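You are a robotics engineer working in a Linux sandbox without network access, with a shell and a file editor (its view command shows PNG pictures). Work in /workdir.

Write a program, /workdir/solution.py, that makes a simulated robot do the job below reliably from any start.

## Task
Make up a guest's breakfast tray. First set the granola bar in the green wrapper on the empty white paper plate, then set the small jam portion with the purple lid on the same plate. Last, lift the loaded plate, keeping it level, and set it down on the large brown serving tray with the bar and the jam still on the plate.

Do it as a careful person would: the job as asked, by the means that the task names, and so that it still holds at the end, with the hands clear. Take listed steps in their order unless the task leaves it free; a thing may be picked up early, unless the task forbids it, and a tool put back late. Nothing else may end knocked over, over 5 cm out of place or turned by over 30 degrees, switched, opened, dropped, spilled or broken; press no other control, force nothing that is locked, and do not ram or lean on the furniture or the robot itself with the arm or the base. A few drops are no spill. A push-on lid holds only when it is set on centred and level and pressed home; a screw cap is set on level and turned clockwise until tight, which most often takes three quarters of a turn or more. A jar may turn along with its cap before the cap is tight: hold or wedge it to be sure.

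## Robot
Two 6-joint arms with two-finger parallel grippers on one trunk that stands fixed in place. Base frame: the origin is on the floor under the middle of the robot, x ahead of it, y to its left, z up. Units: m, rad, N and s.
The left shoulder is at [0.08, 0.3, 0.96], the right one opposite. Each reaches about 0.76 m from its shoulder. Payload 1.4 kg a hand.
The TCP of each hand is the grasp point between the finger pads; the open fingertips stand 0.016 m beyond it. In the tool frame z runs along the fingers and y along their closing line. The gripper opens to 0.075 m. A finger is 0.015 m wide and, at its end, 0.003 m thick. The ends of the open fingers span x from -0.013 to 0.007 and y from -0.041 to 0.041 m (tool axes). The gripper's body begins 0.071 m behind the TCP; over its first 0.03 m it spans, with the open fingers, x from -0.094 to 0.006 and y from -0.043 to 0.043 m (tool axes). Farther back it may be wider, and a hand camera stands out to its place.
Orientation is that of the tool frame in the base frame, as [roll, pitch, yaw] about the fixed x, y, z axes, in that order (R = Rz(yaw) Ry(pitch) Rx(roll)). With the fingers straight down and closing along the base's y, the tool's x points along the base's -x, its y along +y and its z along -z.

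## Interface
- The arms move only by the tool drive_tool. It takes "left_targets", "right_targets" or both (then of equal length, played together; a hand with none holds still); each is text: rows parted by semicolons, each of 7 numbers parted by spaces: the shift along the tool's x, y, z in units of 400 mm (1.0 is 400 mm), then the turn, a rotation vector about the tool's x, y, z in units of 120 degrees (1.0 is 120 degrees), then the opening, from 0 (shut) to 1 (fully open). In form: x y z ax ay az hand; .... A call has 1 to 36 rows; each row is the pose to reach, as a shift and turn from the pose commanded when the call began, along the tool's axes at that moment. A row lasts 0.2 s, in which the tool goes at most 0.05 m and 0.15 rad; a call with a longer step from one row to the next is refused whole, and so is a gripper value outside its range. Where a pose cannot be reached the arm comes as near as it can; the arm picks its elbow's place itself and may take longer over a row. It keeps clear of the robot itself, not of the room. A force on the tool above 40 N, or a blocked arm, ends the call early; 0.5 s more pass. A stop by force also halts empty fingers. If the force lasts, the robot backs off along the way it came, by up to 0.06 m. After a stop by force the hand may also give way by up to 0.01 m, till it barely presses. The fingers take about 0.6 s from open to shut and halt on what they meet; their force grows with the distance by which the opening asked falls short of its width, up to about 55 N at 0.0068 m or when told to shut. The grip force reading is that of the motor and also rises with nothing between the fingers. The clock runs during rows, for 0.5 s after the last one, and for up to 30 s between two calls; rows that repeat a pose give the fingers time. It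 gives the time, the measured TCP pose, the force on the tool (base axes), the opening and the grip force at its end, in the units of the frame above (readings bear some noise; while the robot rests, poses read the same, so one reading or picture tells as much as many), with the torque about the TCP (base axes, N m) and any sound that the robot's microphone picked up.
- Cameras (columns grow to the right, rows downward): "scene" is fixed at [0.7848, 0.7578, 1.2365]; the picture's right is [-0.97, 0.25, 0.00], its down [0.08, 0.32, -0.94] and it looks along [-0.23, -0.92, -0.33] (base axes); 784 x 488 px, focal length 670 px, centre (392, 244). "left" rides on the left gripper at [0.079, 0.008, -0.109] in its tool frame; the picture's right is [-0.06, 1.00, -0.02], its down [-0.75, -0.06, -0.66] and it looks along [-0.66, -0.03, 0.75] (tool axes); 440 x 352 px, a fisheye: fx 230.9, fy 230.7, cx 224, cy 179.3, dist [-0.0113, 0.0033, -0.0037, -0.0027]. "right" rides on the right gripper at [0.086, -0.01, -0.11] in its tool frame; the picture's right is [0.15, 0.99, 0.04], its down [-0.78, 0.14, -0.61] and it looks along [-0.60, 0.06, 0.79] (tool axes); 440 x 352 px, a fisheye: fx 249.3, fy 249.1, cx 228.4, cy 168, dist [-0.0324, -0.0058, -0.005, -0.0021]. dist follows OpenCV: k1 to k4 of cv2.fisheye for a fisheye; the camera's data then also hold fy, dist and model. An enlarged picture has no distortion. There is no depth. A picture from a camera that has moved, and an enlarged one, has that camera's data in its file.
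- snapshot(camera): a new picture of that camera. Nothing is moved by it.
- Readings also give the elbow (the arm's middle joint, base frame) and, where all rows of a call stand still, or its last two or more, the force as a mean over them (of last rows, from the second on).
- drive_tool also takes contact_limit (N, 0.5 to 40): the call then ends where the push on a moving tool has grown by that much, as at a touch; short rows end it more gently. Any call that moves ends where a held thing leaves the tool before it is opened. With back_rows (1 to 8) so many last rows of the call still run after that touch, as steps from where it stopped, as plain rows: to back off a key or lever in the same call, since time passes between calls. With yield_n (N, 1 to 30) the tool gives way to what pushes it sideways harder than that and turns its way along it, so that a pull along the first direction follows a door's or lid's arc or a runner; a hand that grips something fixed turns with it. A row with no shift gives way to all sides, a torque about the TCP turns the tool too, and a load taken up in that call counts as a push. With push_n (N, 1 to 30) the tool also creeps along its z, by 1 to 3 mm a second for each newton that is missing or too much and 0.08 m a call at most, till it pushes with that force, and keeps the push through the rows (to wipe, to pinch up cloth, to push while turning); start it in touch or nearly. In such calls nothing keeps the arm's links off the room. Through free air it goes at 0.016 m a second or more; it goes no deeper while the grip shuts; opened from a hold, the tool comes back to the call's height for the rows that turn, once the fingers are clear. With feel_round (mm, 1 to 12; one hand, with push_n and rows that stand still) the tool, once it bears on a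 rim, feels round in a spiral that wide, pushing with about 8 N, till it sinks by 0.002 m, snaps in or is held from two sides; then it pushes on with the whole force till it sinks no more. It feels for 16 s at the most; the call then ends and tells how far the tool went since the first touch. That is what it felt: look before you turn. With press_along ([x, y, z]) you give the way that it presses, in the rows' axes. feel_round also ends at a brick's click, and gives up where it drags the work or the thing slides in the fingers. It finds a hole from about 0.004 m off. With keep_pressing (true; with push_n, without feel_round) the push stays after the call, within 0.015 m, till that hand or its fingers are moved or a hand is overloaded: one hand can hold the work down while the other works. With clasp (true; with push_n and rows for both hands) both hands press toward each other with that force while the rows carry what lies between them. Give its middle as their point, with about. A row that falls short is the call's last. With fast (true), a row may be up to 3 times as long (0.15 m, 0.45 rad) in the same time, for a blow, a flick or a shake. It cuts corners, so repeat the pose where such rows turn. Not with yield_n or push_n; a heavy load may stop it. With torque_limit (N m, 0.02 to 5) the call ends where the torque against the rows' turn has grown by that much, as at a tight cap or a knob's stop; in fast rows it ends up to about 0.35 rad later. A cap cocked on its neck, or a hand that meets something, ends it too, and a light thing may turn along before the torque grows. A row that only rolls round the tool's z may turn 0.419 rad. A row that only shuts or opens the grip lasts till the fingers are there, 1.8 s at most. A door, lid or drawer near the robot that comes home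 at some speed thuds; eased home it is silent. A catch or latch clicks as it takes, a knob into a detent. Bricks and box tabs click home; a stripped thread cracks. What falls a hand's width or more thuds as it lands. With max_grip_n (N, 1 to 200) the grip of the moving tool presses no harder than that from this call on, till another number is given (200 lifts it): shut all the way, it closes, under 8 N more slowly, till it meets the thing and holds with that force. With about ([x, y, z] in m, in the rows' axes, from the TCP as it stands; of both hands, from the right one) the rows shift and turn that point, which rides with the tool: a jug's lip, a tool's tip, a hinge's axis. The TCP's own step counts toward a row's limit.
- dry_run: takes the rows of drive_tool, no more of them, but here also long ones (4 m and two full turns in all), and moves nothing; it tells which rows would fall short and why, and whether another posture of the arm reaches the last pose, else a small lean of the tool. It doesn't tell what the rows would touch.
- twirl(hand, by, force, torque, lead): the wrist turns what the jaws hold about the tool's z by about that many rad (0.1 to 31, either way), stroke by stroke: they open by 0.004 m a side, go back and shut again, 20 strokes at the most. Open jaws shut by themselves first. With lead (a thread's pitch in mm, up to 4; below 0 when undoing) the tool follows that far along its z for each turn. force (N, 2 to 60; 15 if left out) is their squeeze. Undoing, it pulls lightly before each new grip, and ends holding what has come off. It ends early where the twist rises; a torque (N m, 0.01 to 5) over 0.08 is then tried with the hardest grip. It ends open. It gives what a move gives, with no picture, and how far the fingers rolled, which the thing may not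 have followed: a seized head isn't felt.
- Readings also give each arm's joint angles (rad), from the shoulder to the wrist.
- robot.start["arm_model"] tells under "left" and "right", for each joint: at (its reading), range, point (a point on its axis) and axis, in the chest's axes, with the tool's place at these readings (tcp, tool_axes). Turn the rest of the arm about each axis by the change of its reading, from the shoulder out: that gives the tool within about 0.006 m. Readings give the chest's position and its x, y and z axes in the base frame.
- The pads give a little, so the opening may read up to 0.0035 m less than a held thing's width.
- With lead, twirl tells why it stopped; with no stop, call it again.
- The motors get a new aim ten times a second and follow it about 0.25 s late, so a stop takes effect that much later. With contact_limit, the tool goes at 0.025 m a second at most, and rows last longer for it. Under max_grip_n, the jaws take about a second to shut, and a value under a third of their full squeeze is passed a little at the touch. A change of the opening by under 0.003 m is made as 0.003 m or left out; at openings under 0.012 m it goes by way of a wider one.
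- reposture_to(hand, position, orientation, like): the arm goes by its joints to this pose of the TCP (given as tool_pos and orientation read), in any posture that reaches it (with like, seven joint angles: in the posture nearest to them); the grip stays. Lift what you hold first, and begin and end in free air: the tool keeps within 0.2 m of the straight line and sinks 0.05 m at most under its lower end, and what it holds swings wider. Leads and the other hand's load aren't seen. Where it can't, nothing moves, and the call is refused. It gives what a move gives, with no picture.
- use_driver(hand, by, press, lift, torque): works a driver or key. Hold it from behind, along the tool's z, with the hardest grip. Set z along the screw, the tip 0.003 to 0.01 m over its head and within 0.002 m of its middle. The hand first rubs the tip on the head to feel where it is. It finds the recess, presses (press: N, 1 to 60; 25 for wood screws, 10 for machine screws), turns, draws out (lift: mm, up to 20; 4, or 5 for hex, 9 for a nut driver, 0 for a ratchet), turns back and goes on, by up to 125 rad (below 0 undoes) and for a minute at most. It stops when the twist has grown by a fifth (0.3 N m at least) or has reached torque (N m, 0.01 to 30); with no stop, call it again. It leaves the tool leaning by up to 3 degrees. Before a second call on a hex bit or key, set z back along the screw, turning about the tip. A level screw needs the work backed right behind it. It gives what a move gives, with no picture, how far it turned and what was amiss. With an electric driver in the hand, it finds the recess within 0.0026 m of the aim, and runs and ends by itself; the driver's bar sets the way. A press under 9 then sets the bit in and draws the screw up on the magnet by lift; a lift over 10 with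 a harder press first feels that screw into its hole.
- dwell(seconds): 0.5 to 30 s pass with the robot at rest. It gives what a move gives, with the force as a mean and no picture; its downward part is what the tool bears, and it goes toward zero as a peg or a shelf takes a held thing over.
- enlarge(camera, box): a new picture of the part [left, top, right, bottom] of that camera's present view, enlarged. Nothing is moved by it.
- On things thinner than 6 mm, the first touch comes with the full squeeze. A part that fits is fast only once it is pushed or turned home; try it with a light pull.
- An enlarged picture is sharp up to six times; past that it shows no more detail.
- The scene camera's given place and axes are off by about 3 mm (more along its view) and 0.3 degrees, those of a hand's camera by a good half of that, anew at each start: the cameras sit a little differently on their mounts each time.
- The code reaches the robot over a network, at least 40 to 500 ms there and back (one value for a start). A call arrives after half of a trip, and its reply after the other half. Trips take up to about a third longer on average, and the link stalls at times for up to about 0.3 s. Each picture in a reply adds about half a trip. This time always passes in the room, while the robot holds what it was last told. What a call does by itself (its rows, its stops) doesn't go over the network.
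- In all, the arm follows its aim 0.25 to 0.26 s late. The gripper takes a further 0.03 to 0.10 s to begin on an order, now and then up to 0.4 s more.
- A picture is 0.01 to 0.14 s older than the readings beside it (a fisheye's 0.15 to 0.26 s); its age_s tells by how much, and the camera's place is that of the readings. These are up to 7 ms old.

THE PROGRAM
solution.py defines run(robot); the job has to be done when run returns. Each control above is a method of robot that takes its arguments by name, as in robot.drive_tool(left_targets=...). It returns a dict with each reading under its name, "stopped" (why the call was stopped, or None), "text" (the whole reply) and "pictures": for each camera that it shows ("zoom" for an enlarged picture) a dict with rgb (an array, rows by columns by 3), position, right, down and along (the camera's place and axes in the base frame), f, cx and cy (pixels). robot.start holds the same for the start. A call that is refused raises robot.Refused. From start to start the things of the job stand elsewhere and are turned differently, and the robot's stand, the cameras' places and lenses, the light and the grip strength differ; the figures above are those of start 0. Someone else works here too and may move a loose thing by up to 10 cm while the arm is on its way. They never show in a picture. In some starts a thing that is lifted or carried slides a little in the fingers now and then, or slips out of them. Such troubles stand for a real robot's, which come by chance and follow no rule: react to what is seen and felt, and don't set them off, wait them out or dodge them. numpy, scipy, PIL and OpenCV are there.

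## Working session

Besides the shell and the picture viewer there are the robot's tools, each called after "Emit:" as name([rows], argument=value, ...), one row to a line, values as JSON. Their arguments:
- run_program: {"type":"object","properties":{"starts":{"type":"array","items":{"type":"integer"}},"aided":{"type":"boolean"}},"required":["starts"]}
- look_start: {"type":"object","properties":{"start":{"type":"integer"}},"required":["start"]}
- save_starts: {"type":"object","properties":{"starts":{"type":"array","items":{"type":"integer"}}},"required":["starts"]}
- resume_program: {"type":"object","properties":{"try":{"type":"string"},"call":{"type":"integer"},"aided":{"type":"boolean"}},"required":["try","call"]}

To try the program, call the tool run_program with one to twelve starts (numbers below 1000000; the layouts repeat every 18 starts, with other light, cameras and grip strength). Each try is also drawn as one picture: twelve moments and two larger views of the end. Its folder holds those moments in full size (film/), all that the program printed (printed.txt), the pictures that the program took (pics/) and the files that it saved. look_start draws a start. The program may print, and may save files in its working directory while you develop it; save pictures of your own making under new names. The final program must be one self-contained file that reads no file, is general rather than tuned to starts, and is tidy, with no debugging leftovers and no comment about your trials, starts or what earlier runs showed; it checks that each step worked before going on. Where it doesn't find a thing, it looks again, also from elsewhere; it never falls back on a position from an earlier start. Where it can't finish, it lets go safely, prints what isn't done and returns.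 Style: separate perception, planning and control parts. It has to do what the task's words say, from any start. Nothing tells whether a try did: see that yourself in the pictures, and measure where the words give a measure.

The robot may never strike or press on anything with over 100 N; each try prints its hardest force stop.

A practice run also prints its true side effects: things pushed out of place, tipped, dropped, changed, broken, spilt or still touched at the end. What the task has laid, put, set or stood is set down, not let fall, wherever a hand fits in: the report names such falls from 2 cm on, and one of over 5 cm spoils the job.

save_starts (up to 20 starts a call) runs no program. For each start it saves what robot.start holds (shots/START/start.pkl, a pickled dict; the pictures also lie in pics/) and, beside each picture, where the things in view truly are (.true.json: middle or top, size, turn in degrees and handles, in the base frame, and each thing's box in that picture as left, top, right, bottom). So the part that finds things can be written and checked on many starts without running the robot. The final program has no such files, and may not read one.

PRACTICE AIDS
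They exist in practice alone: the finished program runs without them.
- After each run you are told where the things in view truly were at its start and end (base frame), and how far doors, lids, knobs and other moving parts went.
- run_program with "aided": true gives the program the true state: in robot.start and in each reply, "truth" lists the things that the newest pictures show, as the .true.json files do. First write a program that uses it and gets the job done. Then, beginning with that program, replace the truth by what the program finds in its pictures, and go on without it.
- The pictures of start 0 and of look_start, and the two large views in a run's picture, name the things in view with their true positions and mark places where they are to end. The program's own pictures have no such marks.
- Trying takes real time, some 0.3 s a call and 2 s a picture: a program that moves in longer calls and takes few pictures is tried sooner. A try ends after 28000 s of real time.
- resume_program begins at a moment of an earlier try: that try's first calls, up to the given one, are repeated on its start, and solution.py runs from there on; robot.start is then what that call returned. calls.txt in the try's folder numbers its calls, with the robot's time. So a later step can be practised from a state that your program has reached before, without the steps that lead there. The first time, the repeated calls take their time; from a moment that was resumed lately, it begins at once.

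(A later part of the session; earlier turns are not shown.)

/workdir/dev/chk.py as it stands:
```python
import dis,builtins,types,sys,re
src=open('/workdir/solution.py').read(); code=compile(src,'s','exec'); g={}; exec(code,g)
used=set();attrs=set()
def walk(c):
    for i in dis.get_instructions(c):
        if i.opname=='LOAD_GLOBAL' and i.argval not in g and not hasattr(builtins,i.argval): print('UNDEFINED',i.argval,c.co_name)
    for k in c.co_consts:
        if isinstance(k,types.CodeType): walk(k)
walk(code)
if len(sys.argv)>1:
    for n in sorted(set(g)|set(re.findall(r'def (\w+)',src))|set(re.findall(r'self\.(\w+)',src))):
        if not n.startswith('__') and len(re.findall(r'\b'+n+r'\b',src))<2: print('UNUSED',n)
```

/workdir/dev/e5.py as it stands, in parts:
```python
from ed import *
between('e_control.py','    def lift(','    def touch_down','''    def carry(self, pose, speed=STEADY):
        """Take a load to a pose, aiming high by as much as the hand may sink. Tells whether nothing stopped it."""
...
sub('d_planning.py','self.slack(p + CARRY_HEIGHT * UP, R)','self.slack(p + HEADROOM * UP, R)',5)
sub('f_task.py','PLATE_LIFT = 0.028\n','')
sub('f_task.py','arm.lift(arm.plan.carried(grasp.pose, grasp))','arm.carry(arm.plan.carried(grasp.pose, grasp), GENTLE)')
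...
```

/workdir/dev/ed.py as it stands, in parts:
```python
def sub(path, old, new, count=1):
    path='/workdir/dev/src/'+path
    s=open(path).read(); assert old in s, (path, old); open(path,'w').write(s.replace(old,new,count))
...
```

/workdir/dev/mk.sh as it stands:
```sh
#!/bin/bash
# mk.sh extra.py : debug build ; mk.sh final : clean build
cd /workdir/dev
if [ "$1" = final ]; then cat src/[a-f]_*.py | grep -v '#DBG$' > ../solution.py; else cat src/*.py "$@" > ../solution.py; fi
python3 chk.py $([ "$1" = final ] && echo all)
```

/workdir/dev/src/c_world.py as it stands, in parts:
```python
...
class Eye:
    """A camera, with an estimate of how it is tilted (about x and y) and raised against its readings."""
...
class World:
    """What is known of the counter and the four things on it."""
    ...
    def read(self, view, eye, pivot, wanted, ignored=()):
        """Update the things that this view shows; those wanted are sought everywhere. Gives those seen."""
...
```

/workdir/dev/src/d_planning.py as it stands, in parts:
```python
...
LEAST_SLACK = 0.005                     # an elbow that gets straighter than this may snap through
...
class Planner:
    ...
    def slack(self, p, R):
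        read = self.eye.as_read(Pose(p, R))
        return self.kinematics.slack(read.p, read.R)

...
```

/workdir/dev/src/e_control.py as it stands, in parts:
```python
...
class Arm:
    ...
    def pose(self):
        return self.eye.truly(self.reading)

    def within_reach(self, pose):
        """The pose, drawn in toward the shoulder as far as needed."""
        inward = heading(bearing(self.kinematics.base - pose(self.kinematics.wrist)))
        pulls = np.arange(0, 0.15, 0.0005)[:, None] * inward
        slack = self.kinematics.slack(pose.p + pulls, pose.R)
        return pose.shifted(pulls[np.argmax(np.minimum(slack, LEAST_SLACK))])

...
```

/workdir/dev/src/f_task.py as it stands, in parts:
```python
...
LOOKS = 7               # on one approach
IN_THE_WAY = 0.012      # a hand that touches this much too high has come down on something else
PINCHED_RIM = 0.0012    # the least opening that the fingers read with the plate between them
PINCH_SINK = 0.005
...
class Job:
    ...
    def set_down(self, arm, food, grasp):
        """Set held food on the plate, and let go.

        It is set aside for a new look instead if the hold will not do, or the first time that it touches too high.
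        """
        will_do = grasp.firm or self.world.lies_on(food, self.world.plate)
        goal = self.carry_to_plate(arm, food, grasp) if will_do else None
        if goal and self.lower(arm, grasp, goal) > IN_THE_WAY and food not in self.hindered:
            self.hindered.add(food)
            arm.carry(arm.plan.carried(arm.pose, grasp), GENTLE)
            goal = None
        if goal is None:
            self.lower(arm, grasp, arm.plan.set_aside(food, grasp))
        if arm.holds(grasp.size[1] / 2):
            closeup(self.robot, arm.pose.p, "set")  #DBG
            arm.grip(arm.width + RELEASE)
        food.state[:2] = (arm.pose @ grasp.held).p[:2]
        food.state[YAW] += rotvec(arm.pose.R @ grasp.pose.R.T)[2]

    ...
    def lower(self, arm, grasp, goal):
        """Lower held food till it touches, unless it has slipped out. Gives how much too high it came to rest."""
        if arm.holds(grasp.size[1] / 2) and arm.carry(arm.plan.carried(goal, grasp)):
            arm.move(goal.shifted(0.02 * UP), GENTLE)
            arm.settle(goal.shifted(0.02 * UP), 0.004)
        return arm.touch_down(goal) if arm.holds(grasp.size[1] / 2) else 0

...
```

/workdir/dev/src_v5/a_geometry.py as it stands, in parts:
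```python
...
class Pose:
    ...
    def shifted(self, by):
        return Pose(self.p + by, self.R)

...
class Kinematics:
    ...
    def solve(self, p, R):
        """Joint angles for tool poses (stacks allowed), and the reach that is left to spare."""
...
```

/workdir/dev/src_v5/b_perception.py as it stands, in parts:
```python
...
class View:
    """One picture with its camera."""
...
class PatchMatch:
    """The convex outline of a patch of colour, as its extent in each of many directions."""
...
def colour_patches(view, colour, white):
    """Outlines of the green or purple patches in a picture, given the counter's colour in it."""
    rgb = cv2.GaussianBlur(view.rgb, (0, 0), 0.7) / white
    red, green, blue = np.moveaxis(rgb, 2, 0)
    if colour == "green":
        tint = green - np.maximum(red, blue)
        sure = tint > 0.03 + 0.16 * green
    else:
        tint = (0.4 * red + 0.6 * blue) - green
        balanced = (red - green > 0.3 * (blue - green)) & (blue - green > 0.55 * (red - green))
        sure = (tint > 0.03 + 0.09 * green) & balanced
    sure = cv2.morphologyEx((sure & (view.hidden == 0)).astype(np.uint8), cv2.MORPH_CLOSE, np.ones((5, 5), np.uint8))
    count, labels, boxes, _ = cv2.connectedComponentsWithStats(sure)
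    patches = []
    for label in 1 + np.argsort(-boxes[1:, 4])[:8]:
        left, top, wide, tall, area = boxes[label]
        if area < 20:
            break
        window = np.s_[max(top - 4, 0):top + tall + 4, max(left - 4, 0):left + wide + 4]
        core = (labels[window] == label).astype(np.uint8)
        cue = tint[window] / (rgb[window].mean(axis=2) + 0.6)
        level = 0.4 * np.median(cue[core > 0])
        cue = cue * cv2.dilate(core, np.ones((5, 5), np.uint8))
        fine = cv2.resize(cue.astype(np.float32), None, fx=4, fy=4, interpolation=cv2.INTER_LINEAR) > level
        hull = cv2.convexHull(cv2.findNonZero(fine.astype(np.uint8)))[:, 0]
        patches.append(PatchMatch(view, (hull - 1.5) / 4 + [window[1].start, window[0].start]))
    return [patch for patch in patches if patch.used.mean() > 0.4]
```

View /workdir/dev/m1.png

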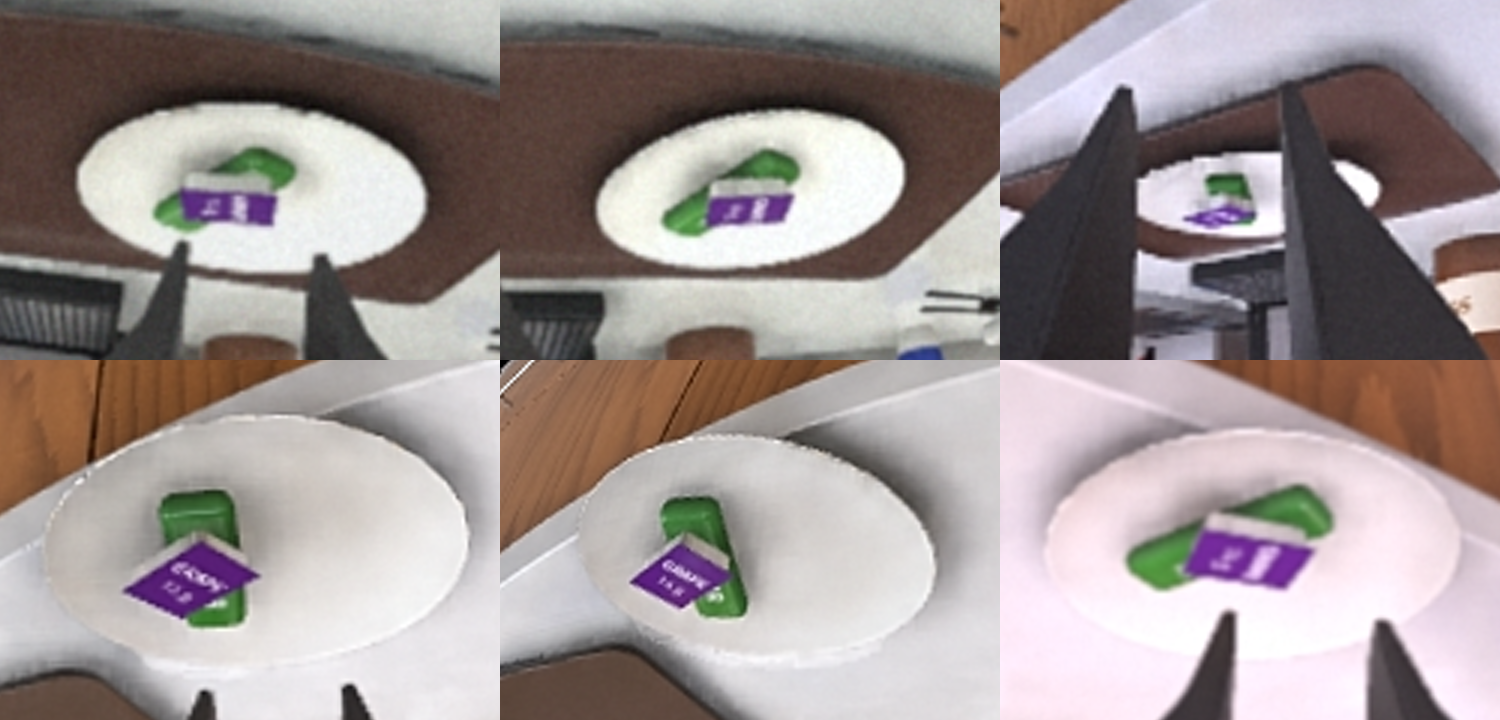

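```bash
cd /workdir/dev && cp -r src src_v6 && python3 - <<'E'
from ed import *
sub('e_control.py','''        slack = self.kinematics.slack(pose.p + pulls, pose.R)
        return pose.shifted(pulls[np.argmax(np.minimum(slack, LEAST_SLACK))])''','''        _, spare = self.kinematics.solve(pose.p + pulls, pose.R)
        return pose.shifted(pulls[np.argmax(np.minimum(spare, LEAST_SLACK))])''')
sub('b_perception.py','''    """Outlines of the green or purple patches in a picture, given the counter's colour in it."""''','''    """Outlines of the green or purple patches in a picture, largest first, given the counter's colour in it.

    The two largest are also given as one, since something may lie across a thing.
    """''')
sub('b_perception.py','''    return [patch for patch in patches if patch.used.mean() > 0.4]''','''    if len(patches) > 1:
        both = np.concatenate([patch.outline for patch in patches[:2]], dtype=np.float32)
        patches.append(PatchMatch(view, cv2.convexHull(both)[:, 0]))
    return [patch for patch in patches if patch.used.mean() > 0.4]''')
sub('f_task.py','''IN_THE_WAY = 0.012      # a hand that touches this much too high has come down on something else
''','''IN_THE_WAY = 0.012      # fingers that touch this much too high have come down on something else
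PERCHED = 0.008         # and so has food that does
''')
sub('f_task.py','self.lower(arm, grasp, goal) > IN_THE_WAY and','self.lower(arm, grasp, goal) > PERCHED and')
E
cat > t22.py <<'E'
import sys, pickle, glob, numpy as np
from multiprocessing import Pool
def load(d):
    g={'__name__':'x'}
    src = "".join(open(f).read() for f in sorted(glob.glob(d+'/[a-f]_*.py')))
    import types; m=types.ModuleType('m'+d); sys.modules[m.__name__]=m
    exec("\n".join(l for l in src.split("\n") if not l.endswith('#DBG')), m.__dict__); return m
A,B=load('src_v6'),load('src')
def one(f):
    e=pickle.load(open(f,'rb'))
    if e['held'] is not None or e['before']['eye'][0]=='scene' and 'granola bar' in e['ignored']: return None
    out=[]
    for m in (A,B):
        b=e['before']; w=m.World(1); w.counter=b['counter']
        T={t.name:t for t in (w.plate,w.tray,*w.food)}
        for n,(s,d) in b['things'].items(): T[n].state=None if s is None else s.copy(); T[n].scale_doubt=d
        eye=m.Eye(b['eye'][0],[1,1,1]); eye.error,eye.doubt=b['eye'][1].copy(),b['eye'][2].copy()
        v=m.View(e['pic']); v.hidden=e['hidden'].copy()
        seen=w.read(v,eye,e['pivot'],[T[n] for n in e['wanted']],[T[n] for n in e['ignored']])
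        out.append({t.name:t.state.copy() for t in seen})
    a,b=out
    if set(a)!=set(b) or any(np.abs(a[k]-b[k])[:2].max()>.003 for k in a):
        return f,{k:v[:4].round(3) for k,v in a.items() if 'r ' in k+' ' or 'jam' in k},{k:v[:4].round(3) for k,v in b.items() if 'r ' in k+' ' or 'jam' in k}
fs=[f for p in sys.argv[1:] for f in sorted(glob.glob(p+'/look*.pkl'))]
print(len(fs))
with Pool() as p:
    for r in p.imap(one,fs):
        if r: print(*r,sep='\n   ')
E
nproc; export OMP_NUM_THREADS=1 OPENBLAS_NUM_THREADS=1; time python3 t22.py ../runs/082_start40 ../runs/082_start130 ../runs/081_*
```

```text
2
274
../runs/082_start40/look08.pkl
   {'jam portion': array([0.579, 0.017, 0.875, 1.788])}
   {'granola bar': array([0.588, 0.023, 0.874, 2.683]), 'jam portion': array([0.579, 0.017, 0.875, 1.788])}
../runs/082_start40/look09.pkl
   {'jam portion': array([ 0.579, -0.002,  0.875,  1.817])}
   {'jam portion': array([ 0.58 , -0.002,  0.875,  1.817]), 'granola bar': array([0.589, 0.014, 0.874, 2.686])}
../runs/082_start40/look10.pkl
   {'jam portion': array([0.584, 0.025, 0.875, 1.809])}
   {'jam portion': array([0.584, 0.025, 0.875, 1.809]), 'granola bar': array([0.589, 0.026, 0.874, 2.686])}
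../runs/082_start40/look12.pkl
   {'jam portion': array([0.59 , 0.03 , 0.875, 1.808])}
   {'granola bar': array([0.592, 0.028, 0.874, 2.685]), 'jam portion': array([0.59 , 0.03 , 0.875, 1.807])}
../runs/082_start40/look13.pkl
   {'jam portion': array([0.577, 0.037, 0.874, 1.874])}
   {'granola bar': array([0.584, 0.021, 0.874, 2.763]), 'jam portion': array([0.577, 0.037, 0.874, 1.874])}
../runs/082_start40/look14.pkl
   {'jam portion': array([0.594, 0.04 , 0.875, 1.893])}
   {'jam portion': array([0.594, 0.04 , 0.875, 1.893]), 'granola bar': array([0.596, 0.03 , 0.874, 2.76 ])}
../runs/082_start40/look15.pkl
   {'jam portion': array([0.564, 0.038, 0.874, 1.847])}
   {'jam portion': array([0.564, 0.038, 0.874, 1.847]), 'granola bar': array([0.573, 0.016, 0.874, 2.774])}
../runs/082_start40/look16.pkl
   {'jam portion': array([0.593, 0.042, 0.875, 1.882])}
   {'granola bar': array([0.596, 0.032, 0.874, 2.762]), 'jam portion': array([0.593, 0.042, 0.875, 1.882])}
../runs/082_start40/look18.pkl
   {'jam portion': array([0.555, 0.055, 0.874, 1.776])}
   {'granola bar': array([0.564, 0.023, 0.874, 2.78 ]), 'jam portion': array([0.555, 0.056, 0.874, 1.775])}
../runs/082_start40/look28.pkl
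   {'jam portion': array([ 0.727, -0.319,  0.882,  1.634])}
   {'granola bar': array([ 0.724, -0.326,  0.882,  2.532]), 'jam portion': array([ 0.727, -0.319,  0.882,  1.634])}
../runs/082_start40/look30.pkl
   {'jam portion': array([ 0.719, -0.306,  0.882,  1.653])}
   {'jam portion': array([ 0.719, -0.306,  0.882,  1.653]), 'granola bar': array([ 0.714, -0.321,  0.882,  2.546])}
../runs/082_start130/look10.pkl
   {'jam portion': array([0.58 , 0.015, 0.872, 1.807])}
   {'jam portion': array([0.58 , 0.015, 0.872, 1.806]), 'granola bar': array([0.582, 0.024, 0.871, 2.684])}
../runs/082_start130/look11.pkl
   {'jam portion': array([5.810e-01, 1.000e-03, 8.720e-01, 1.823e+00])}
   {'granola bar': array([0.585, 0.018, 0.871, 2.678]), 'jam portion': array([5.810e-01, 1.000e-03, 8.720e-01, 1.823e+00])}
../runs/082_start130/look12.pkl
   {'jam portion': array([0.585, 0.023, 0.872, 1.795])}
   {'jam portion': array([0.585, 0.023, 0.872, 1.795]), 'granola bar': array([0.584, 0.027, 0.871, 2.697])}
../runs/082_start130/look14.pkl
   {'jam portion': array([0.588, 0.027, 0.872, 1.792])}
   {'jam portion': array([0.588, 0.027, 0.872, 1.792]), 'granola bar': array([0.584, 0.028, 0.871, 2.684])}
../runs/082_start130/look15.pkl
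   {'jam portion': array([0.572, 0.036, 0.872, 1.878])}
   {'granola bar': array([0.574, 0.023, 0.871, 2.779]), 'jam portion': array([0.572, 0.036, 0.872, 1.878])}
../runs/082_start130/look16.pkl
   {'jam portion': array([0.587, 0.04 , 0.871, 1.869])}
   {'jam portion': array([0.588, 0.04 , 0.871, 1.869]), 'granola bar': array([0.584, 0.032, 0.871, 2.764])}
../runs/082_start130/look17.pkl
   {'jam portion': array([0.558, 0.036, 0.871, 1.854])}
   {'jam portion': array([0.558, 0.037, 0.871, 1.854]), 'granola bar': array([0.562, 0.018, 0.871, 2.75 ])}
../runs/082_start130/look18.pkl
   {'jam portion': array([0.586, 0.041, 0.871, 1.873])}
   {'jam portion': array([0.587, 0.041, 0.871, 1.873]), 'granola bar': array([0.583, 0.033, 0.871, 2.765])}
../runs/081_start151/look18.pkl
   {'jam portion': array([ 0.709, -0.366,  0.88 ,  1.755])}
   {'granola bar': array([ 0.764, -0.368,  0.879,  1.735]), 'jam portion': array([ 0.71 , -0.366,  0.88 ,  1.755])}
real	4m38.565s
user	8m11.728s
sys	0m48.148s
```

```bash
cd /workdir/dev && grep TRUTH ../runs/081_start151/notes.txt | tail -1; grep -E "^LOOK 1[89]" ../runs/081_start151/notes.txt | cut -c1-400; ./mk.sh final && python3 -c "import sys; sys.path.insert(0,'..'); import solution; print('ok')"; awk 'length>120' ../solution.py; grep -nE "trace\(|closeup|watch\(|DBG|record\(|pickle|open\(" ../solution.py; wc -l ../solution.py; python3 -m pyflakes ../solution.py 2>/dev/null; grep -n -B3 "^# =====" ../solution.py | head -60
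```

```text
TRUTH 11out | bar [0.759, -0.353, 0.881] y94 t0 | plat [0.73, -0.358, 0.876] y45 t0 | port [0.704, -0.353, 0.88] y-166 t0 | tray [0.729, -0.358, 0.868] y90 t0
LOOK 18 right err [-1.1467  2.1709  9.4985] +- [0.4992 0.3764 2.4536] | plate [ 0.728 -0.371  0.876  0.     1.003 -0.914 -0.327] | tray [  0.719  -0.374   0.866 -90.732   0.987   0.      0.   ] | jam portion [  0.709  -0.366   0.88  100.552   0.912  -1.157   0.104]
LOOK 19 right err [-1.5302  2.107   9.6877] +- [0.378  0.3566 3.0205] | plate [ 0.726 -0.363  0.876  0.     1.003 -0.649 -0.224] | tray [  0.717  -0.365   0.866 -90.573   0.992   0.      0.   ] | granola bar [ 0.759 -0.36   0.88  99.691  0.993  1.374  0.708] | jam portion [  0.707  -0.36    0.88  102.86    0.905  -0.481   0.065]
UNUSED run
ok
1518 ../solution.py
12-from scipy.optimize import least_squares
13-from scipy.spatial.transform import Rotation
14-
15:# ======================================================================================
16-# Geometry
17:# ======================================================================================
--
146-    return [(corners + LEFT * width / 2) * [1, side, 1] for side in (1, -1)]
147-
148-
149:# ======================================================================================
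150-# Perception
151:# ======================================================================================
--
739-        return hand.inverse() @ pinch.pose @ in_pinch
740-
741-
742:# ======================================================================================
743-# Planning
744:# ======================================================================================
--
1040-        return Pose(p[choice], R[choice]) if cost[choice] < BARRED else None
1041-
1042-
1043:# ======================================================================================
1044-# Control
1045:# ======================================================================================
--
1192-        return level - goal.p[2]
1193-
1194-
1195:# ======================================================================================
1196-# The job
1197:# ======================================================================================
```

Emit:
run_program(starts=[300,301,302,303,304,305,306,307,308,309,310,311])

```text
start 300: the program ran to its end; ended at 143 s after 101 calls; force stops 0; side effects: none; picture: runs/083_start300/film.png
truly, at the start (base frame, m): granola bar middle [0.62, 0.213, 0.88], turned 31.0 degrees; paper plate middle [0.54, -0.074, 0.881], turned -19.0 degrees; jam portion middle [0.598, 0.079, 0.879], turned -147.0 degrees; serving tray middle [0.578, -0.497, 0.881], turned -92.0 degrees; upper cutlery drawer middle [0.601, -0.593, 0.662], slid to 0.0 (shut 0.0, open 0.42); crockery cupboard door middle [0.523, 0.146, 0.488], turned to 0.0 degrees (shut 0.0, open 100.0)
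truly, at the end (base frame, m): granola bar middle [0.62, -0.485, 0.894], turned -92.0 degrees; paper plate middle [0.589, -0.491, 0.889], turned -81.0 degrees; jam portion middle [0.56, -0.472, 0.892], turned -174.0 degrees; serving tray middle [0.578, -0.497, 0.881], turned -92.0 degrees; plastic cup middle [0.859, 0.333, 0.915], turned 71.0 degrees; upper cutlery drawer middle [0.601, -0.593, 0.662], slid to 0.0 (shut 0.0, open 0.42)
truly, parts that move: upper cutlery drawer slides from 0 (shut) to 420 (open) mm: 0 at the start, 0 to 0 on the way, 0 at the end; crockery cupboard door turns from 0 (shut) to 100 (open) degrees: 0 at the start, 0 to 0 on the way, 0 at the end
Done: the plate stands on the tray with the granola bar and the jam on it.

start 301: the program ran to its end; ended at 186 s after 121 calls; force stops 0; side effects: none; picture: runs/083_start301/film.png
truly, at the start (base frame, m): granola bar middle [0.68, 0.302, 0.882], turned 128.0 degrees; paper plate middle [0.584, 0.091, 0.882], turned 10.0 degrees; jam portion middle [0.558, 0.26, 0.881], turned -14.0 degrees; serving tray middle [0.701, -0.235, 0.883], turned 94.0 degrees; crockery cupboard door middle [0.445, 0.267, 0.49], turned to 16.9 degrees (shut 0.0, open 100.0); upper cutlery drawer middle [0.75, -0.424, 0.664], slid to 0.0 (shut 0.0, open 0.42)
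truly, at the end (base frame, m): granola bar middle [0.672, -0.23, 0.895], turned 98.0 degrees; paper plate middle [0.698, -0.226, 0.89], turned -45.0 degrees; jam portion middle [0.728, -0.208, 0.894], turned -123.0 degrees; serving tray middle [0.7, -0.235, 0.883], turned 94.0 degrees; plastic cup middle [0.83, 0.461, 0.918], turned 56.0 degrees
truly, parts that move: crockery cupboard door turns from 0 (shut) to 100 (open) degrees: 16.9 at the start, 16.9 to 16.9 on the way, 16.9 at the end; upper cutlery drawer slides from 0 (shut) to 420 (open) mm: 0 at the start, 0 to 0 on the way, 0 at the end
Done: the plate stands on the tray with the granola bar and the jam on it.

start 302: the program ran to its end; ended at 161 s after 113 calls; force stops 0; side effects: none; picture: runs/083_start302/film.png
truly, at the start (base frame, m): granola bar middle [0.6, 0.286, 0.876], turned -178.0 degrees; paper plate middle [0.583, -0.004, 0.876], turned -106.0 degrees; jam portion middle [0.568, 0.206, 0.874], turned -121.0 degrees; serving tray middle [0.725, -0.353, 0.877], turned -104.0 degrees; upper cutlery drawer middle [0.671, -0.489, 0.658], slid to 0.0 (shut 0.0, open 0.42); crockery cupboard door middle [0.545, 0.243, 0.483], turned to 0.0 degrees (shut 0.0, open 100.0)
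truly, at the end (base frame, m): granola bar middle [0.737, -0.321, 0.889], turned 135.0 degrees; paper plate middle [0.724, -0.347, 0.884], turned -125.0 degrees; jam portion middle [0.69, -0.363, 0.888], turned -118.0 degrees; serving tray middle [0.725, -0.353, 0.877], turned -104.0 degrees; plastic cup middle [0.833, 0.486, 0.915], turned 37.0 degrees
truly, parts that move: upper cutlery drawer slides from 0 (shut) to 420 (open) mm: 0 at the start, 0 to 0 on the way, 0 at the end; crockery cupboard door turns from 0 (shut) to 100 (open) degrees: 0 at the start, 0 to 0 on the way, 0 at the end
Done: the plate stands on the tray with the granola bar and the jam on it.

start 303: the program ran to its end; ended at 158 s after 109 calls; force stops 0; side effects: none; picture: runs/083_start303/film.png
truly, at the start (base frame, m): granola bar middle [0.624, 0.203, 0.878], turned -142.0 degrees; paper plate middle [0.621, 0.02, 0.878], turned 12.0 degrees; jam portion middle [0.724, 0.186, 0.876], turned 83.0 degrees; serving tray middle [0.729, -0.314, 0.879], turned -81.0 degrees; upper cutlery drawer middle [0.666, -0.495, 0.66], slid to 0.0498 (shut 0.0, open 0.42); plastic fork tray middle [0.755, -0.357, 0.636], turned -93.0 degrees
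truly, at the end (base frame, m): granola bar middle [0.697, -0.325, 0.891], turned 104.0 degrees; paper plate middle [0.723, -0.321, 0.886], turned -39.0 degrees; jam portion middle [0.752, -0.321, 0.89], turned -1.0 degrees; serving tray middle [0.728, -0.314, 0.879], turned -81.0 degrees
truly, parts that move: upper cutlery drawer slides from 0 (shut) to 420 (open) mm: 49.8 at the start, 49.8 to 49.8 on the way, 49.8 at the end; crockery cupboard door turns from 0 (shut) to 100 (open) degrees: 0 at the start, 0 to 0 on the way, 0 at the end
Done: the plate stands on the tray with the granola bar and the jam on it.

start 304: the program ran to its end; ended at 227 s after 124 calls; force stops 0; side effects: none; picture: runs/083_start304/film.png
truly, at the start (base frame, m): granola bar middle [0.591, 0.404, 0.881], turned 103.0 degrees; paper plate middle [0.598, 0.04, 0.881], turned -6.0 degrees; jam portion middle [0.688, 0.201, 0.88], turned 95.0 degrees; serving tray middle [0.738, -0.285, 0.882], turned 96.0 degrees
truly, at the end (base frame, m): granola bar middle [0.726, -0.298, 0.894], turned 104.0 degrees; paper plate middle [0.743, -0.295, 0.889], turned -61.0 degrees; jam portion middle [0.783, -0.288, 0.893], turned -4.0 degrees; serving tray middle [0.738, -0.285, 0.882], turned 96.0 degrees; plastic cup middle [0.817, 0.425, 0.92], turned 66.0 degrees
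truly, parts that move: upper cutlery drawer slides from 0 (shut) to 420 (open) mm: 0 at the start, 0 to 0 on the way, 0 at the end
Done: the plate stands on the tray with the granola bar and the jam on it.

start 305: the program ran to its end; ended at 224 s after 154 calls; force stops 0; side effects: none; picture: runs/083_start305/film.png
truly, at the start (base frame, m): granola bar middle [0.581, 0.39, 0.865], turned -42.0 degrees; paper plate middle [0.633, 0.096, 0.865], turned -1.0 degrees; jam portion middle [0.574, 0.288, 0.864], turned 25.0 degrees; serving tray middle [0.755, -0.33, 0.866], turned 178.0 degrees
truly, at the end (base frame, m): granola bar middle [0.749, -0.344, 0.878], turned -49.0 degrees; paper plate middle [0.77, -0.33, 0.873], turned -22.0 degrees; jam portion middle [0.794, -0.308, 0.877], turned 47.0 degrees; serving tray middle [0.755, -0.33, 0.866], turned 178.0 degrees
truly, parts that move: crockery cupboard door turns from 0 (shut) to 100 (open) degrees: 13.5 at the start, 13.5 to 13.5 on the way, 13.5 at the end; upper cutlery drawer slides from 0 (shut) to 420 (open) mm: 0 at the start, 0 to 0 on the way, 0 at the end
Done: the plate stands on the tray with the granola bar and the jam on it.

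start 306: the program ran to its end; ended at 179 s after 112 calls; force stops 0; side effects: none; picture: runs/083_start306/film.png
truly, at the start (base frame, m): granola bar middle [0.638, 0.21, 0.872], turned -77.0 degrees; paper plate middle [0.537, 0.028, 0.873], turned -17.0 degrees; jam portion middle [0.503, 0.225, 0.871], turned -74.0 degrees; serving tray middle [0.705, -0.324, 0.873], turned -102.0 degrees; plastic cup middle [0.748, 0.445, 0.911], turned 29.0 degrees; upper cutlery drawer middle [0.679, -0.481, 0.654], slid to 0.0 (shut 0.0, open 0.42); crockery cupboard door middle [0.487, 0.238, 0.48], turned to 0.0 degrees (shut 0.0, open 100.0)
truly, at the end (base frame, m): granola bar middle [0.684, -0.34, 0.886], turned -55.0 degrees; paper plate middle [0.7, -0.317, 0.881], turned -39.0 degrees; jam portion middle [0.727, -0.302, 0.884], turned -165.0 degrees; serving tray middle [0.705, -0.324, 0.873], turned -102.0 degrees; plastic cup middle [0.748, 0.445, 0.911], turned 29.0 degrees
truly, parts that move: upper cutlery drawer slides from 0 (shut) to 420 (open) mm: 0 at the start, 0 to 0 on the way, 0 at the end; crockery cupboard door turns from 0 (shut) to 100 (open) degrees: 0 at the start, 0 to 0 on the way, 0 at the end
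Done: the plate stands on the tray with the granola bar and the jam on it.

start 307: the program ran to its end; ended at 250 s after 154 calls; force stops 0; side effects: top jam tipped; picture: runs/083_start307/film.png
truly, at the start (base frame, m): granola bar middle [0.531, 0.408, 0.871], turned -58.0 degrees; paper plate middle [0.603, 0.091, 0.872], turned 1.0 degrees; jam portion middle [0.61, 0.313, 0.87], turned 151.0 degrees; serving tray middle [0.745, -0.249, 0.872], turned -97.0 degrees
truly, at the end (base frame, m): granola bar middle [0.742, -0.259, 0.885], turned -34.0 degrees; paper plate middle [0.747, -0.234, 0.88], turned -5.0 degrees; jam portion middle [0.801, -0.246, 0.895], turned -69.0 degrees; serving tray middle [0.745, -0.249, 0.872], turned -97.0 degrees
truly, parts that move: crockery cupboard door turns from 0 (shut) to 100 (open) degrees: 0 at the start, 0 to 0 on the way, 0 at the end; upper cutlery drawer slides from 0 (shut) to 420 (open) mm: 0 at the start, 0 to 0 on the way, 0 at the end
Stopped: cannot find the jam portion.
Not done, or not seen to be: the jam portion on the plate.
Not done, or not seen to be: the plate on the tray.

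start 308: the program ran to its end; ended at 156 s after 109 calls; force stops 0; side effects: none; picture: runs/083_start308/film.png
truly, at the start (base frame, m): granola bar middle [0.642, 0.194, 0.868], turned 125.0 degrees; paper plate middle [0.635, -0.051, 0.869], turned 11.0 degrees; jam portion middle [0.672, 0.099, 0.867], turned -32.0 degrees; serving tray middle [0.739, -0.441, 0.869], turned -92.0 degrees
truly, at the end (base frame, m): granola bar middle [0.72, -0.427, 0.882], turned 86.0 degrees; paper plate middle [0.738, -0.434, 0.877], turned -43.0 degrees; jam portion middle [0.781, -0.406, 0.881], turned -113.0 degrees; serving tray middle [0.739, -0.441, 0.869], turned -92.0 degrees
truly, parts that move: crockery cupboard door turns from 0 (shut) to 100 (open) degrees: 0 at the start, 0 to 0 on the way, 0 at the end; upper cutlery drawer slides from 0 (shut) to 420 (open) mm: 0 at the start, 0 to 0 on the way, 0 at the end
Done: the plate stands on the tray with the granola bar and the jam on it.

start 309: the program ran to its end; ended at 170 s after 125 calls; force stops 0; side effects: none; picture: runs/083_start309/film.png
truly, at the start (base frame, m): granola bar middle [0.631, 0.41, 0.877], turned 173.0 degrees; paper plate middle [0.595, 0.055, 0.878], turned 12.0 degrees; jam portion middle [0.621, 0.313, 0.877], turned -135.0 degrees; serving tray middle [0.638, -0.36, 0.878], turned 94.0 degrees; upper cutlery drawer middle [0.72, -0.456, 0.659], slid to 0.0 (shut 0.0, open 0.42)
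truly, at the end (base frame, m): granola bar middle [0.667, -0.373, 0.891], turned 91.0 degrees; paper plate middle [0.647, -0.366, 0.886], turned -49.0 degrees; jam portion middle [0.611, -0.36, 0.89], turned -149.0 degrees; serving tray middle [0.638, -0.36, 0.878], turned 94.0 degrees
truly, parts that move: upper cutlery drawer slides from 0 (shut) to 420 (open) mm: 0 at the start, 0 to 0 on the way, 0 at the end; crockery cupboard door turns from 0 (shut) to 100 (open) degrees: 16.4 at the start, 16.4 to 16.4 on the way, 16.4 at the end
Done: the plate stands on the tray with the granola bar and the jam on it.

start 310: the program ran to its end; ended at 200 s after 135 calls; force stops 0; side effects: top jam tipped; picture: runs/083_start310/film.png
truly, at the start (base frame, m): granola bar middle [0.668, 0.303, 0.878], turned -13.0 degrees; paper plate middle [0.589, 0.036, 0.878], turned -13.0 degrees; jam portion middle [0.661, 0.185, 0.877], turned -47.0 degrees; serving tray middle [0.734, -0.331, 0.879], turned 79.0 degrees; upper cutlery drawer middle [0.713, -0.497, 0.66], slid to 0.0 (shut 0.0, open 0.42); crockery cupboard door middle [0.558, 0.23, 0.486], turned to 0.0 degrees (shut 0.0, open 100.0)
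truly, at the end (base frame, m): granola bar middle [0.744, -0.342, 0.891], turned -41.0 degrees; paper plate middle [0.735, -0.321, 0.886], turned -30.0 degrees; jam portion middle [0.748, -0.267, 0.89], turned -118.0 degrees; serving tray middle [0.734, -0.331, 0.879], turned 79.0 degrees; plastic cup middle [0.834, 0.386, 0.913], turned 88.0 degrees
truly, parts that move: upper cutlery drawer slides from 0 (shut) to 420 (open) mm: 0 at the start, 0 to 0 on the way, 0 at the end; crockery cupboard door turns from 0 (shut) to 100 (open) degrees: 0 at the start, 0 to 0 on the way, 0 at the end
Stopped: cannot find the jam portion.
Not done, or not seen to be: the jam portion on the plate.
Not done, or not seen to be: the plate on the tray.

start 311: the program ran to its end; ended at 195 s after 127 calls; force stops 0; side effects: none; picture: runs/083_start311/film.png
truly, at the start (base frame, m): granola bar middle [0.661, 0.325, 0.866], turned 39.0 degrees; paper plate middle [0.596, -0.014, 0.866], turned -13.0 degrees; jam portion middle [0.75, 0.144, 0.865], turned 117.0 degrees; serving tray middle [0.635, -0.419, 0.867], turned 12.0 degrees
truly, at the end (base frame, m): granola bar middle [0.616, -0.428, 0.879], turned -40.0 degrees; paper plate middle [0.631, -0.422, 0.874], turned -34.0 degrees; jam portion middle [0.656, -0.393, 0.879], turned 32.0 degrees; serving tray middle [0.636, -0.42, 0.867], turned 12.0 degrees; plastic cup middle [0.882, 0.336, 0.902], turned 52.0 degrees
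truly, parts that move: crockery cupboard door turns from 0 (shut) to 100 (open) degrees: 16.6 at the start, 16.6 to 16.6 on the way, 16.6 at the end; upper cutlery drawer slides from 0 (shut) to 420 (open) mm: 0 at the start, 0 to 0 on the way, 0 at the end
Done: the plate stands on the tray with the granola bar and the jam on it.
```

```bash
cd /workdir && cp solution.py dev/final_v2.py; for s in 307 310; do echo == $s; cut -c1-150 runs/083_start$s/calls.txt | tail -n +70; ls runs/083_start$s/pics | tr '\n' ' ' | sed 's/[0-9]*_[a-z]*.json//g' | cut -c1-1500; done
```

```text
== 307
70 99.4 s drive_tool
71 101.2 s drive_tool
72 108.3 s drive_tool
73 108.4 s snapshot
74 111.2 s drive_tool
75 112.4 s drive_tool
76 113.2 s drive_tool
77 114.1 s drive_tool
78 115.3 s drive_tool
79 116.1 s drive_tool
80 116.9 s drive_tool
81 117.7 s drive_tool
82 118.5 s drive_tool
83 119.5 s drive_tool
84 120.9 s drive_tool
85 122.7 s drive_tool
86 122.8 s snapshot
87 126.8 s drive_tool
88 128.4 s drive_tool
89 128.5 s snapshot
90 129.8 s snapshot
91 138.2 s drive_tool
92 138.3 s snapshot
93 140.3 s drive_tool
94 140.4 s snapshot
95 142.3 s drive_tool
96 143.1 s drive_tool
97 144.5 s drive_tool
98 145.9 s drive_tool
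99 146.9 s drive_tool
100 148.2 s drive_tool
101 149.5 s drive_tool
102 151.1 s drive_tool
103 151.2 s snapshot
104 157.3 s drive_tool
105 158.1 s drive_tool
106 159.3 s drive_tool
107 161.1 s drive_tool
108 161.2 s snapshot
109 161.9 s snapshot
110 167.0 s drive_tool
111 168.2 s drive_tool
112 169.4 s drive_tool
113 170.6 s drive_tool
114 171.8 s drive_tool
115 172.6 s drive_tool
116 173.9 s drive_tool
117 175.3 s drive_tool
118 175.4 s snapshot
119 176.2 s snapshot
120 181.7 s drive_tool
121 182.7 s drive_tool
122 183.6 s drive_tool
123 184.4 s drive_tool
124 185.2 s drive_tool
125 186.0 s drive_tool
126 186.8 s drive_tool
127 187.6 s drive_tool
128 188.8 s drive_tool
129 191.0 s drive_tool
130 192.8 s drive_tool
131 194.2 s drive_tool
132 198.7 s drive_tool
133 198.8 s snapshot
134 200.3 s snapshot
135 203.5 s drive_tool
136 203.6 s snapshot
137 207.5 s drive_tool
138 207.6 s snapshot
139 212.6 s drive_tool
140 212.7 s snapshot
141 220.1 s drive_tool
142 220.2 s snapshot
143 224.1 s drive_tool
144 226.5 s drive_tool
145 226.6 s snapshot
146 231.2 s drive_tool
147 231.3 s snapshot
148 235.2 s drive_tool
149 235.3 s snapshot
150 240.3 s drive_tool
151 240.4 s snapshot
152 245.3 s drive_tool
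153 245.4 s snapshot
154 250.0 s drive_tool
 000_left.png  000_right.png  000_scene.png  001_scene.png  008_left.png  011_left.png  013_left.png  027_left.png  030_left.png  033_left.png  047_left.png  061_left.png  064_left.png  067_left.png  071_left.png  073_left.png  078_left.png  091_left.png  106_left.png  110_right.png  111_scene.png  114_right.png  116_right.png  126_scene.png  132_right.png  133_scene.png  143_right.png  144_scene.png  160_right.png  161_right.png  163_right.png  165_right.png  168_right.png  170_right.png  174_left.png  176_left.png  178_left.png  181_left.png  183_left.png 
== 310
70 88.7 s drive_tool
71 88.7 s snapshot
72 91.3 s drive_tool
73 92.7 s drive_tool
74 92.8 s snapshot
75 94.1 s snapshot
76 99.8 s drive_tool
77 99.9 s snapshot
78 101.2 s drive_tool
79 101.2 s snapshot
80 103.2 s drive_tool
81 103.3 s snapshot
82 105.0 s drive_tool
83 105.8 s drive_tool
84 107.2 s drive_tool
85 108.5 s drive_tool
86 110.2 s drive_tool
87 111.4 s drive_tool
88 112.9 s drive_tool
89 114.4 s drive_tool
90 114.5 s snapshot
91 118.1 s drive_tool
92 118.9 s drive_tool
93 120.1 s drive_tool
94 121.3 s drive_tool
95 122.7 s drive_tool
96 123.8 s drive_tool
97 125.0 s drive_tool
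98 126.2 s drive_tool
99 127.4 s drive_tool
100 128.6 s drive_tool
101 128.6 s snapshot
102 129.4 s snapshot
103 135.4 s drive_tool
104 136.4 s drive_tool
105 137.2 s drive_tool
106 138.0 s drive_tool
107 138.7 s drive_tool
108 139.5 s drive_tool
109 140.7 s drive_tool
110 143.0 s drive_tool
111 144.8 s drive_tool
112 146.1 s drive_tool
113 150.3 s drive_tool
114 150.4 s snapshot
115 151.8 s snapshot
116 155.0 s drive_tool
117 155.1 s snapshot
118 159.0 s drive_tool
119 159.0 s snapshot
120 163.9 s drive_tool
121 164.0 s snapshot
122 171.5 s drive_tool
123 171.5 s snapshot
124 175.7 s drive_tool
125 178.2 s drive_tool
126 178.3 s snapshot
127 182.4 s drive_tool
128 182.5 s snapshot
129 186.2 s drive_tool
130 186.3 s snapshot
131 191.0 s drive_tool
132 191.1 s snapshot
133 195.7 s drive_tool
134 195.8 s snapshot
135 200.3 s drive_tool
 000_left.png  000_right.png  000_scene.png  001_scene.png  008_left.png  010_left.png  012_left.png  015_left.png  019_left.png  032_left.png  049_left.png  052_left.png  056_left.png  068_left.png  085_left.png  089_right.png  090_scene.png  093_right.png  095_right.png  097_right.png  108_scene.png  121_right.png  122_scene.png  136_right.png  137_right.png  140_right.png  142_right.png  145_right.png  147_right.png  151_left.png  153_left.png  156_left.png  158_left.png  160_left.png 
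```

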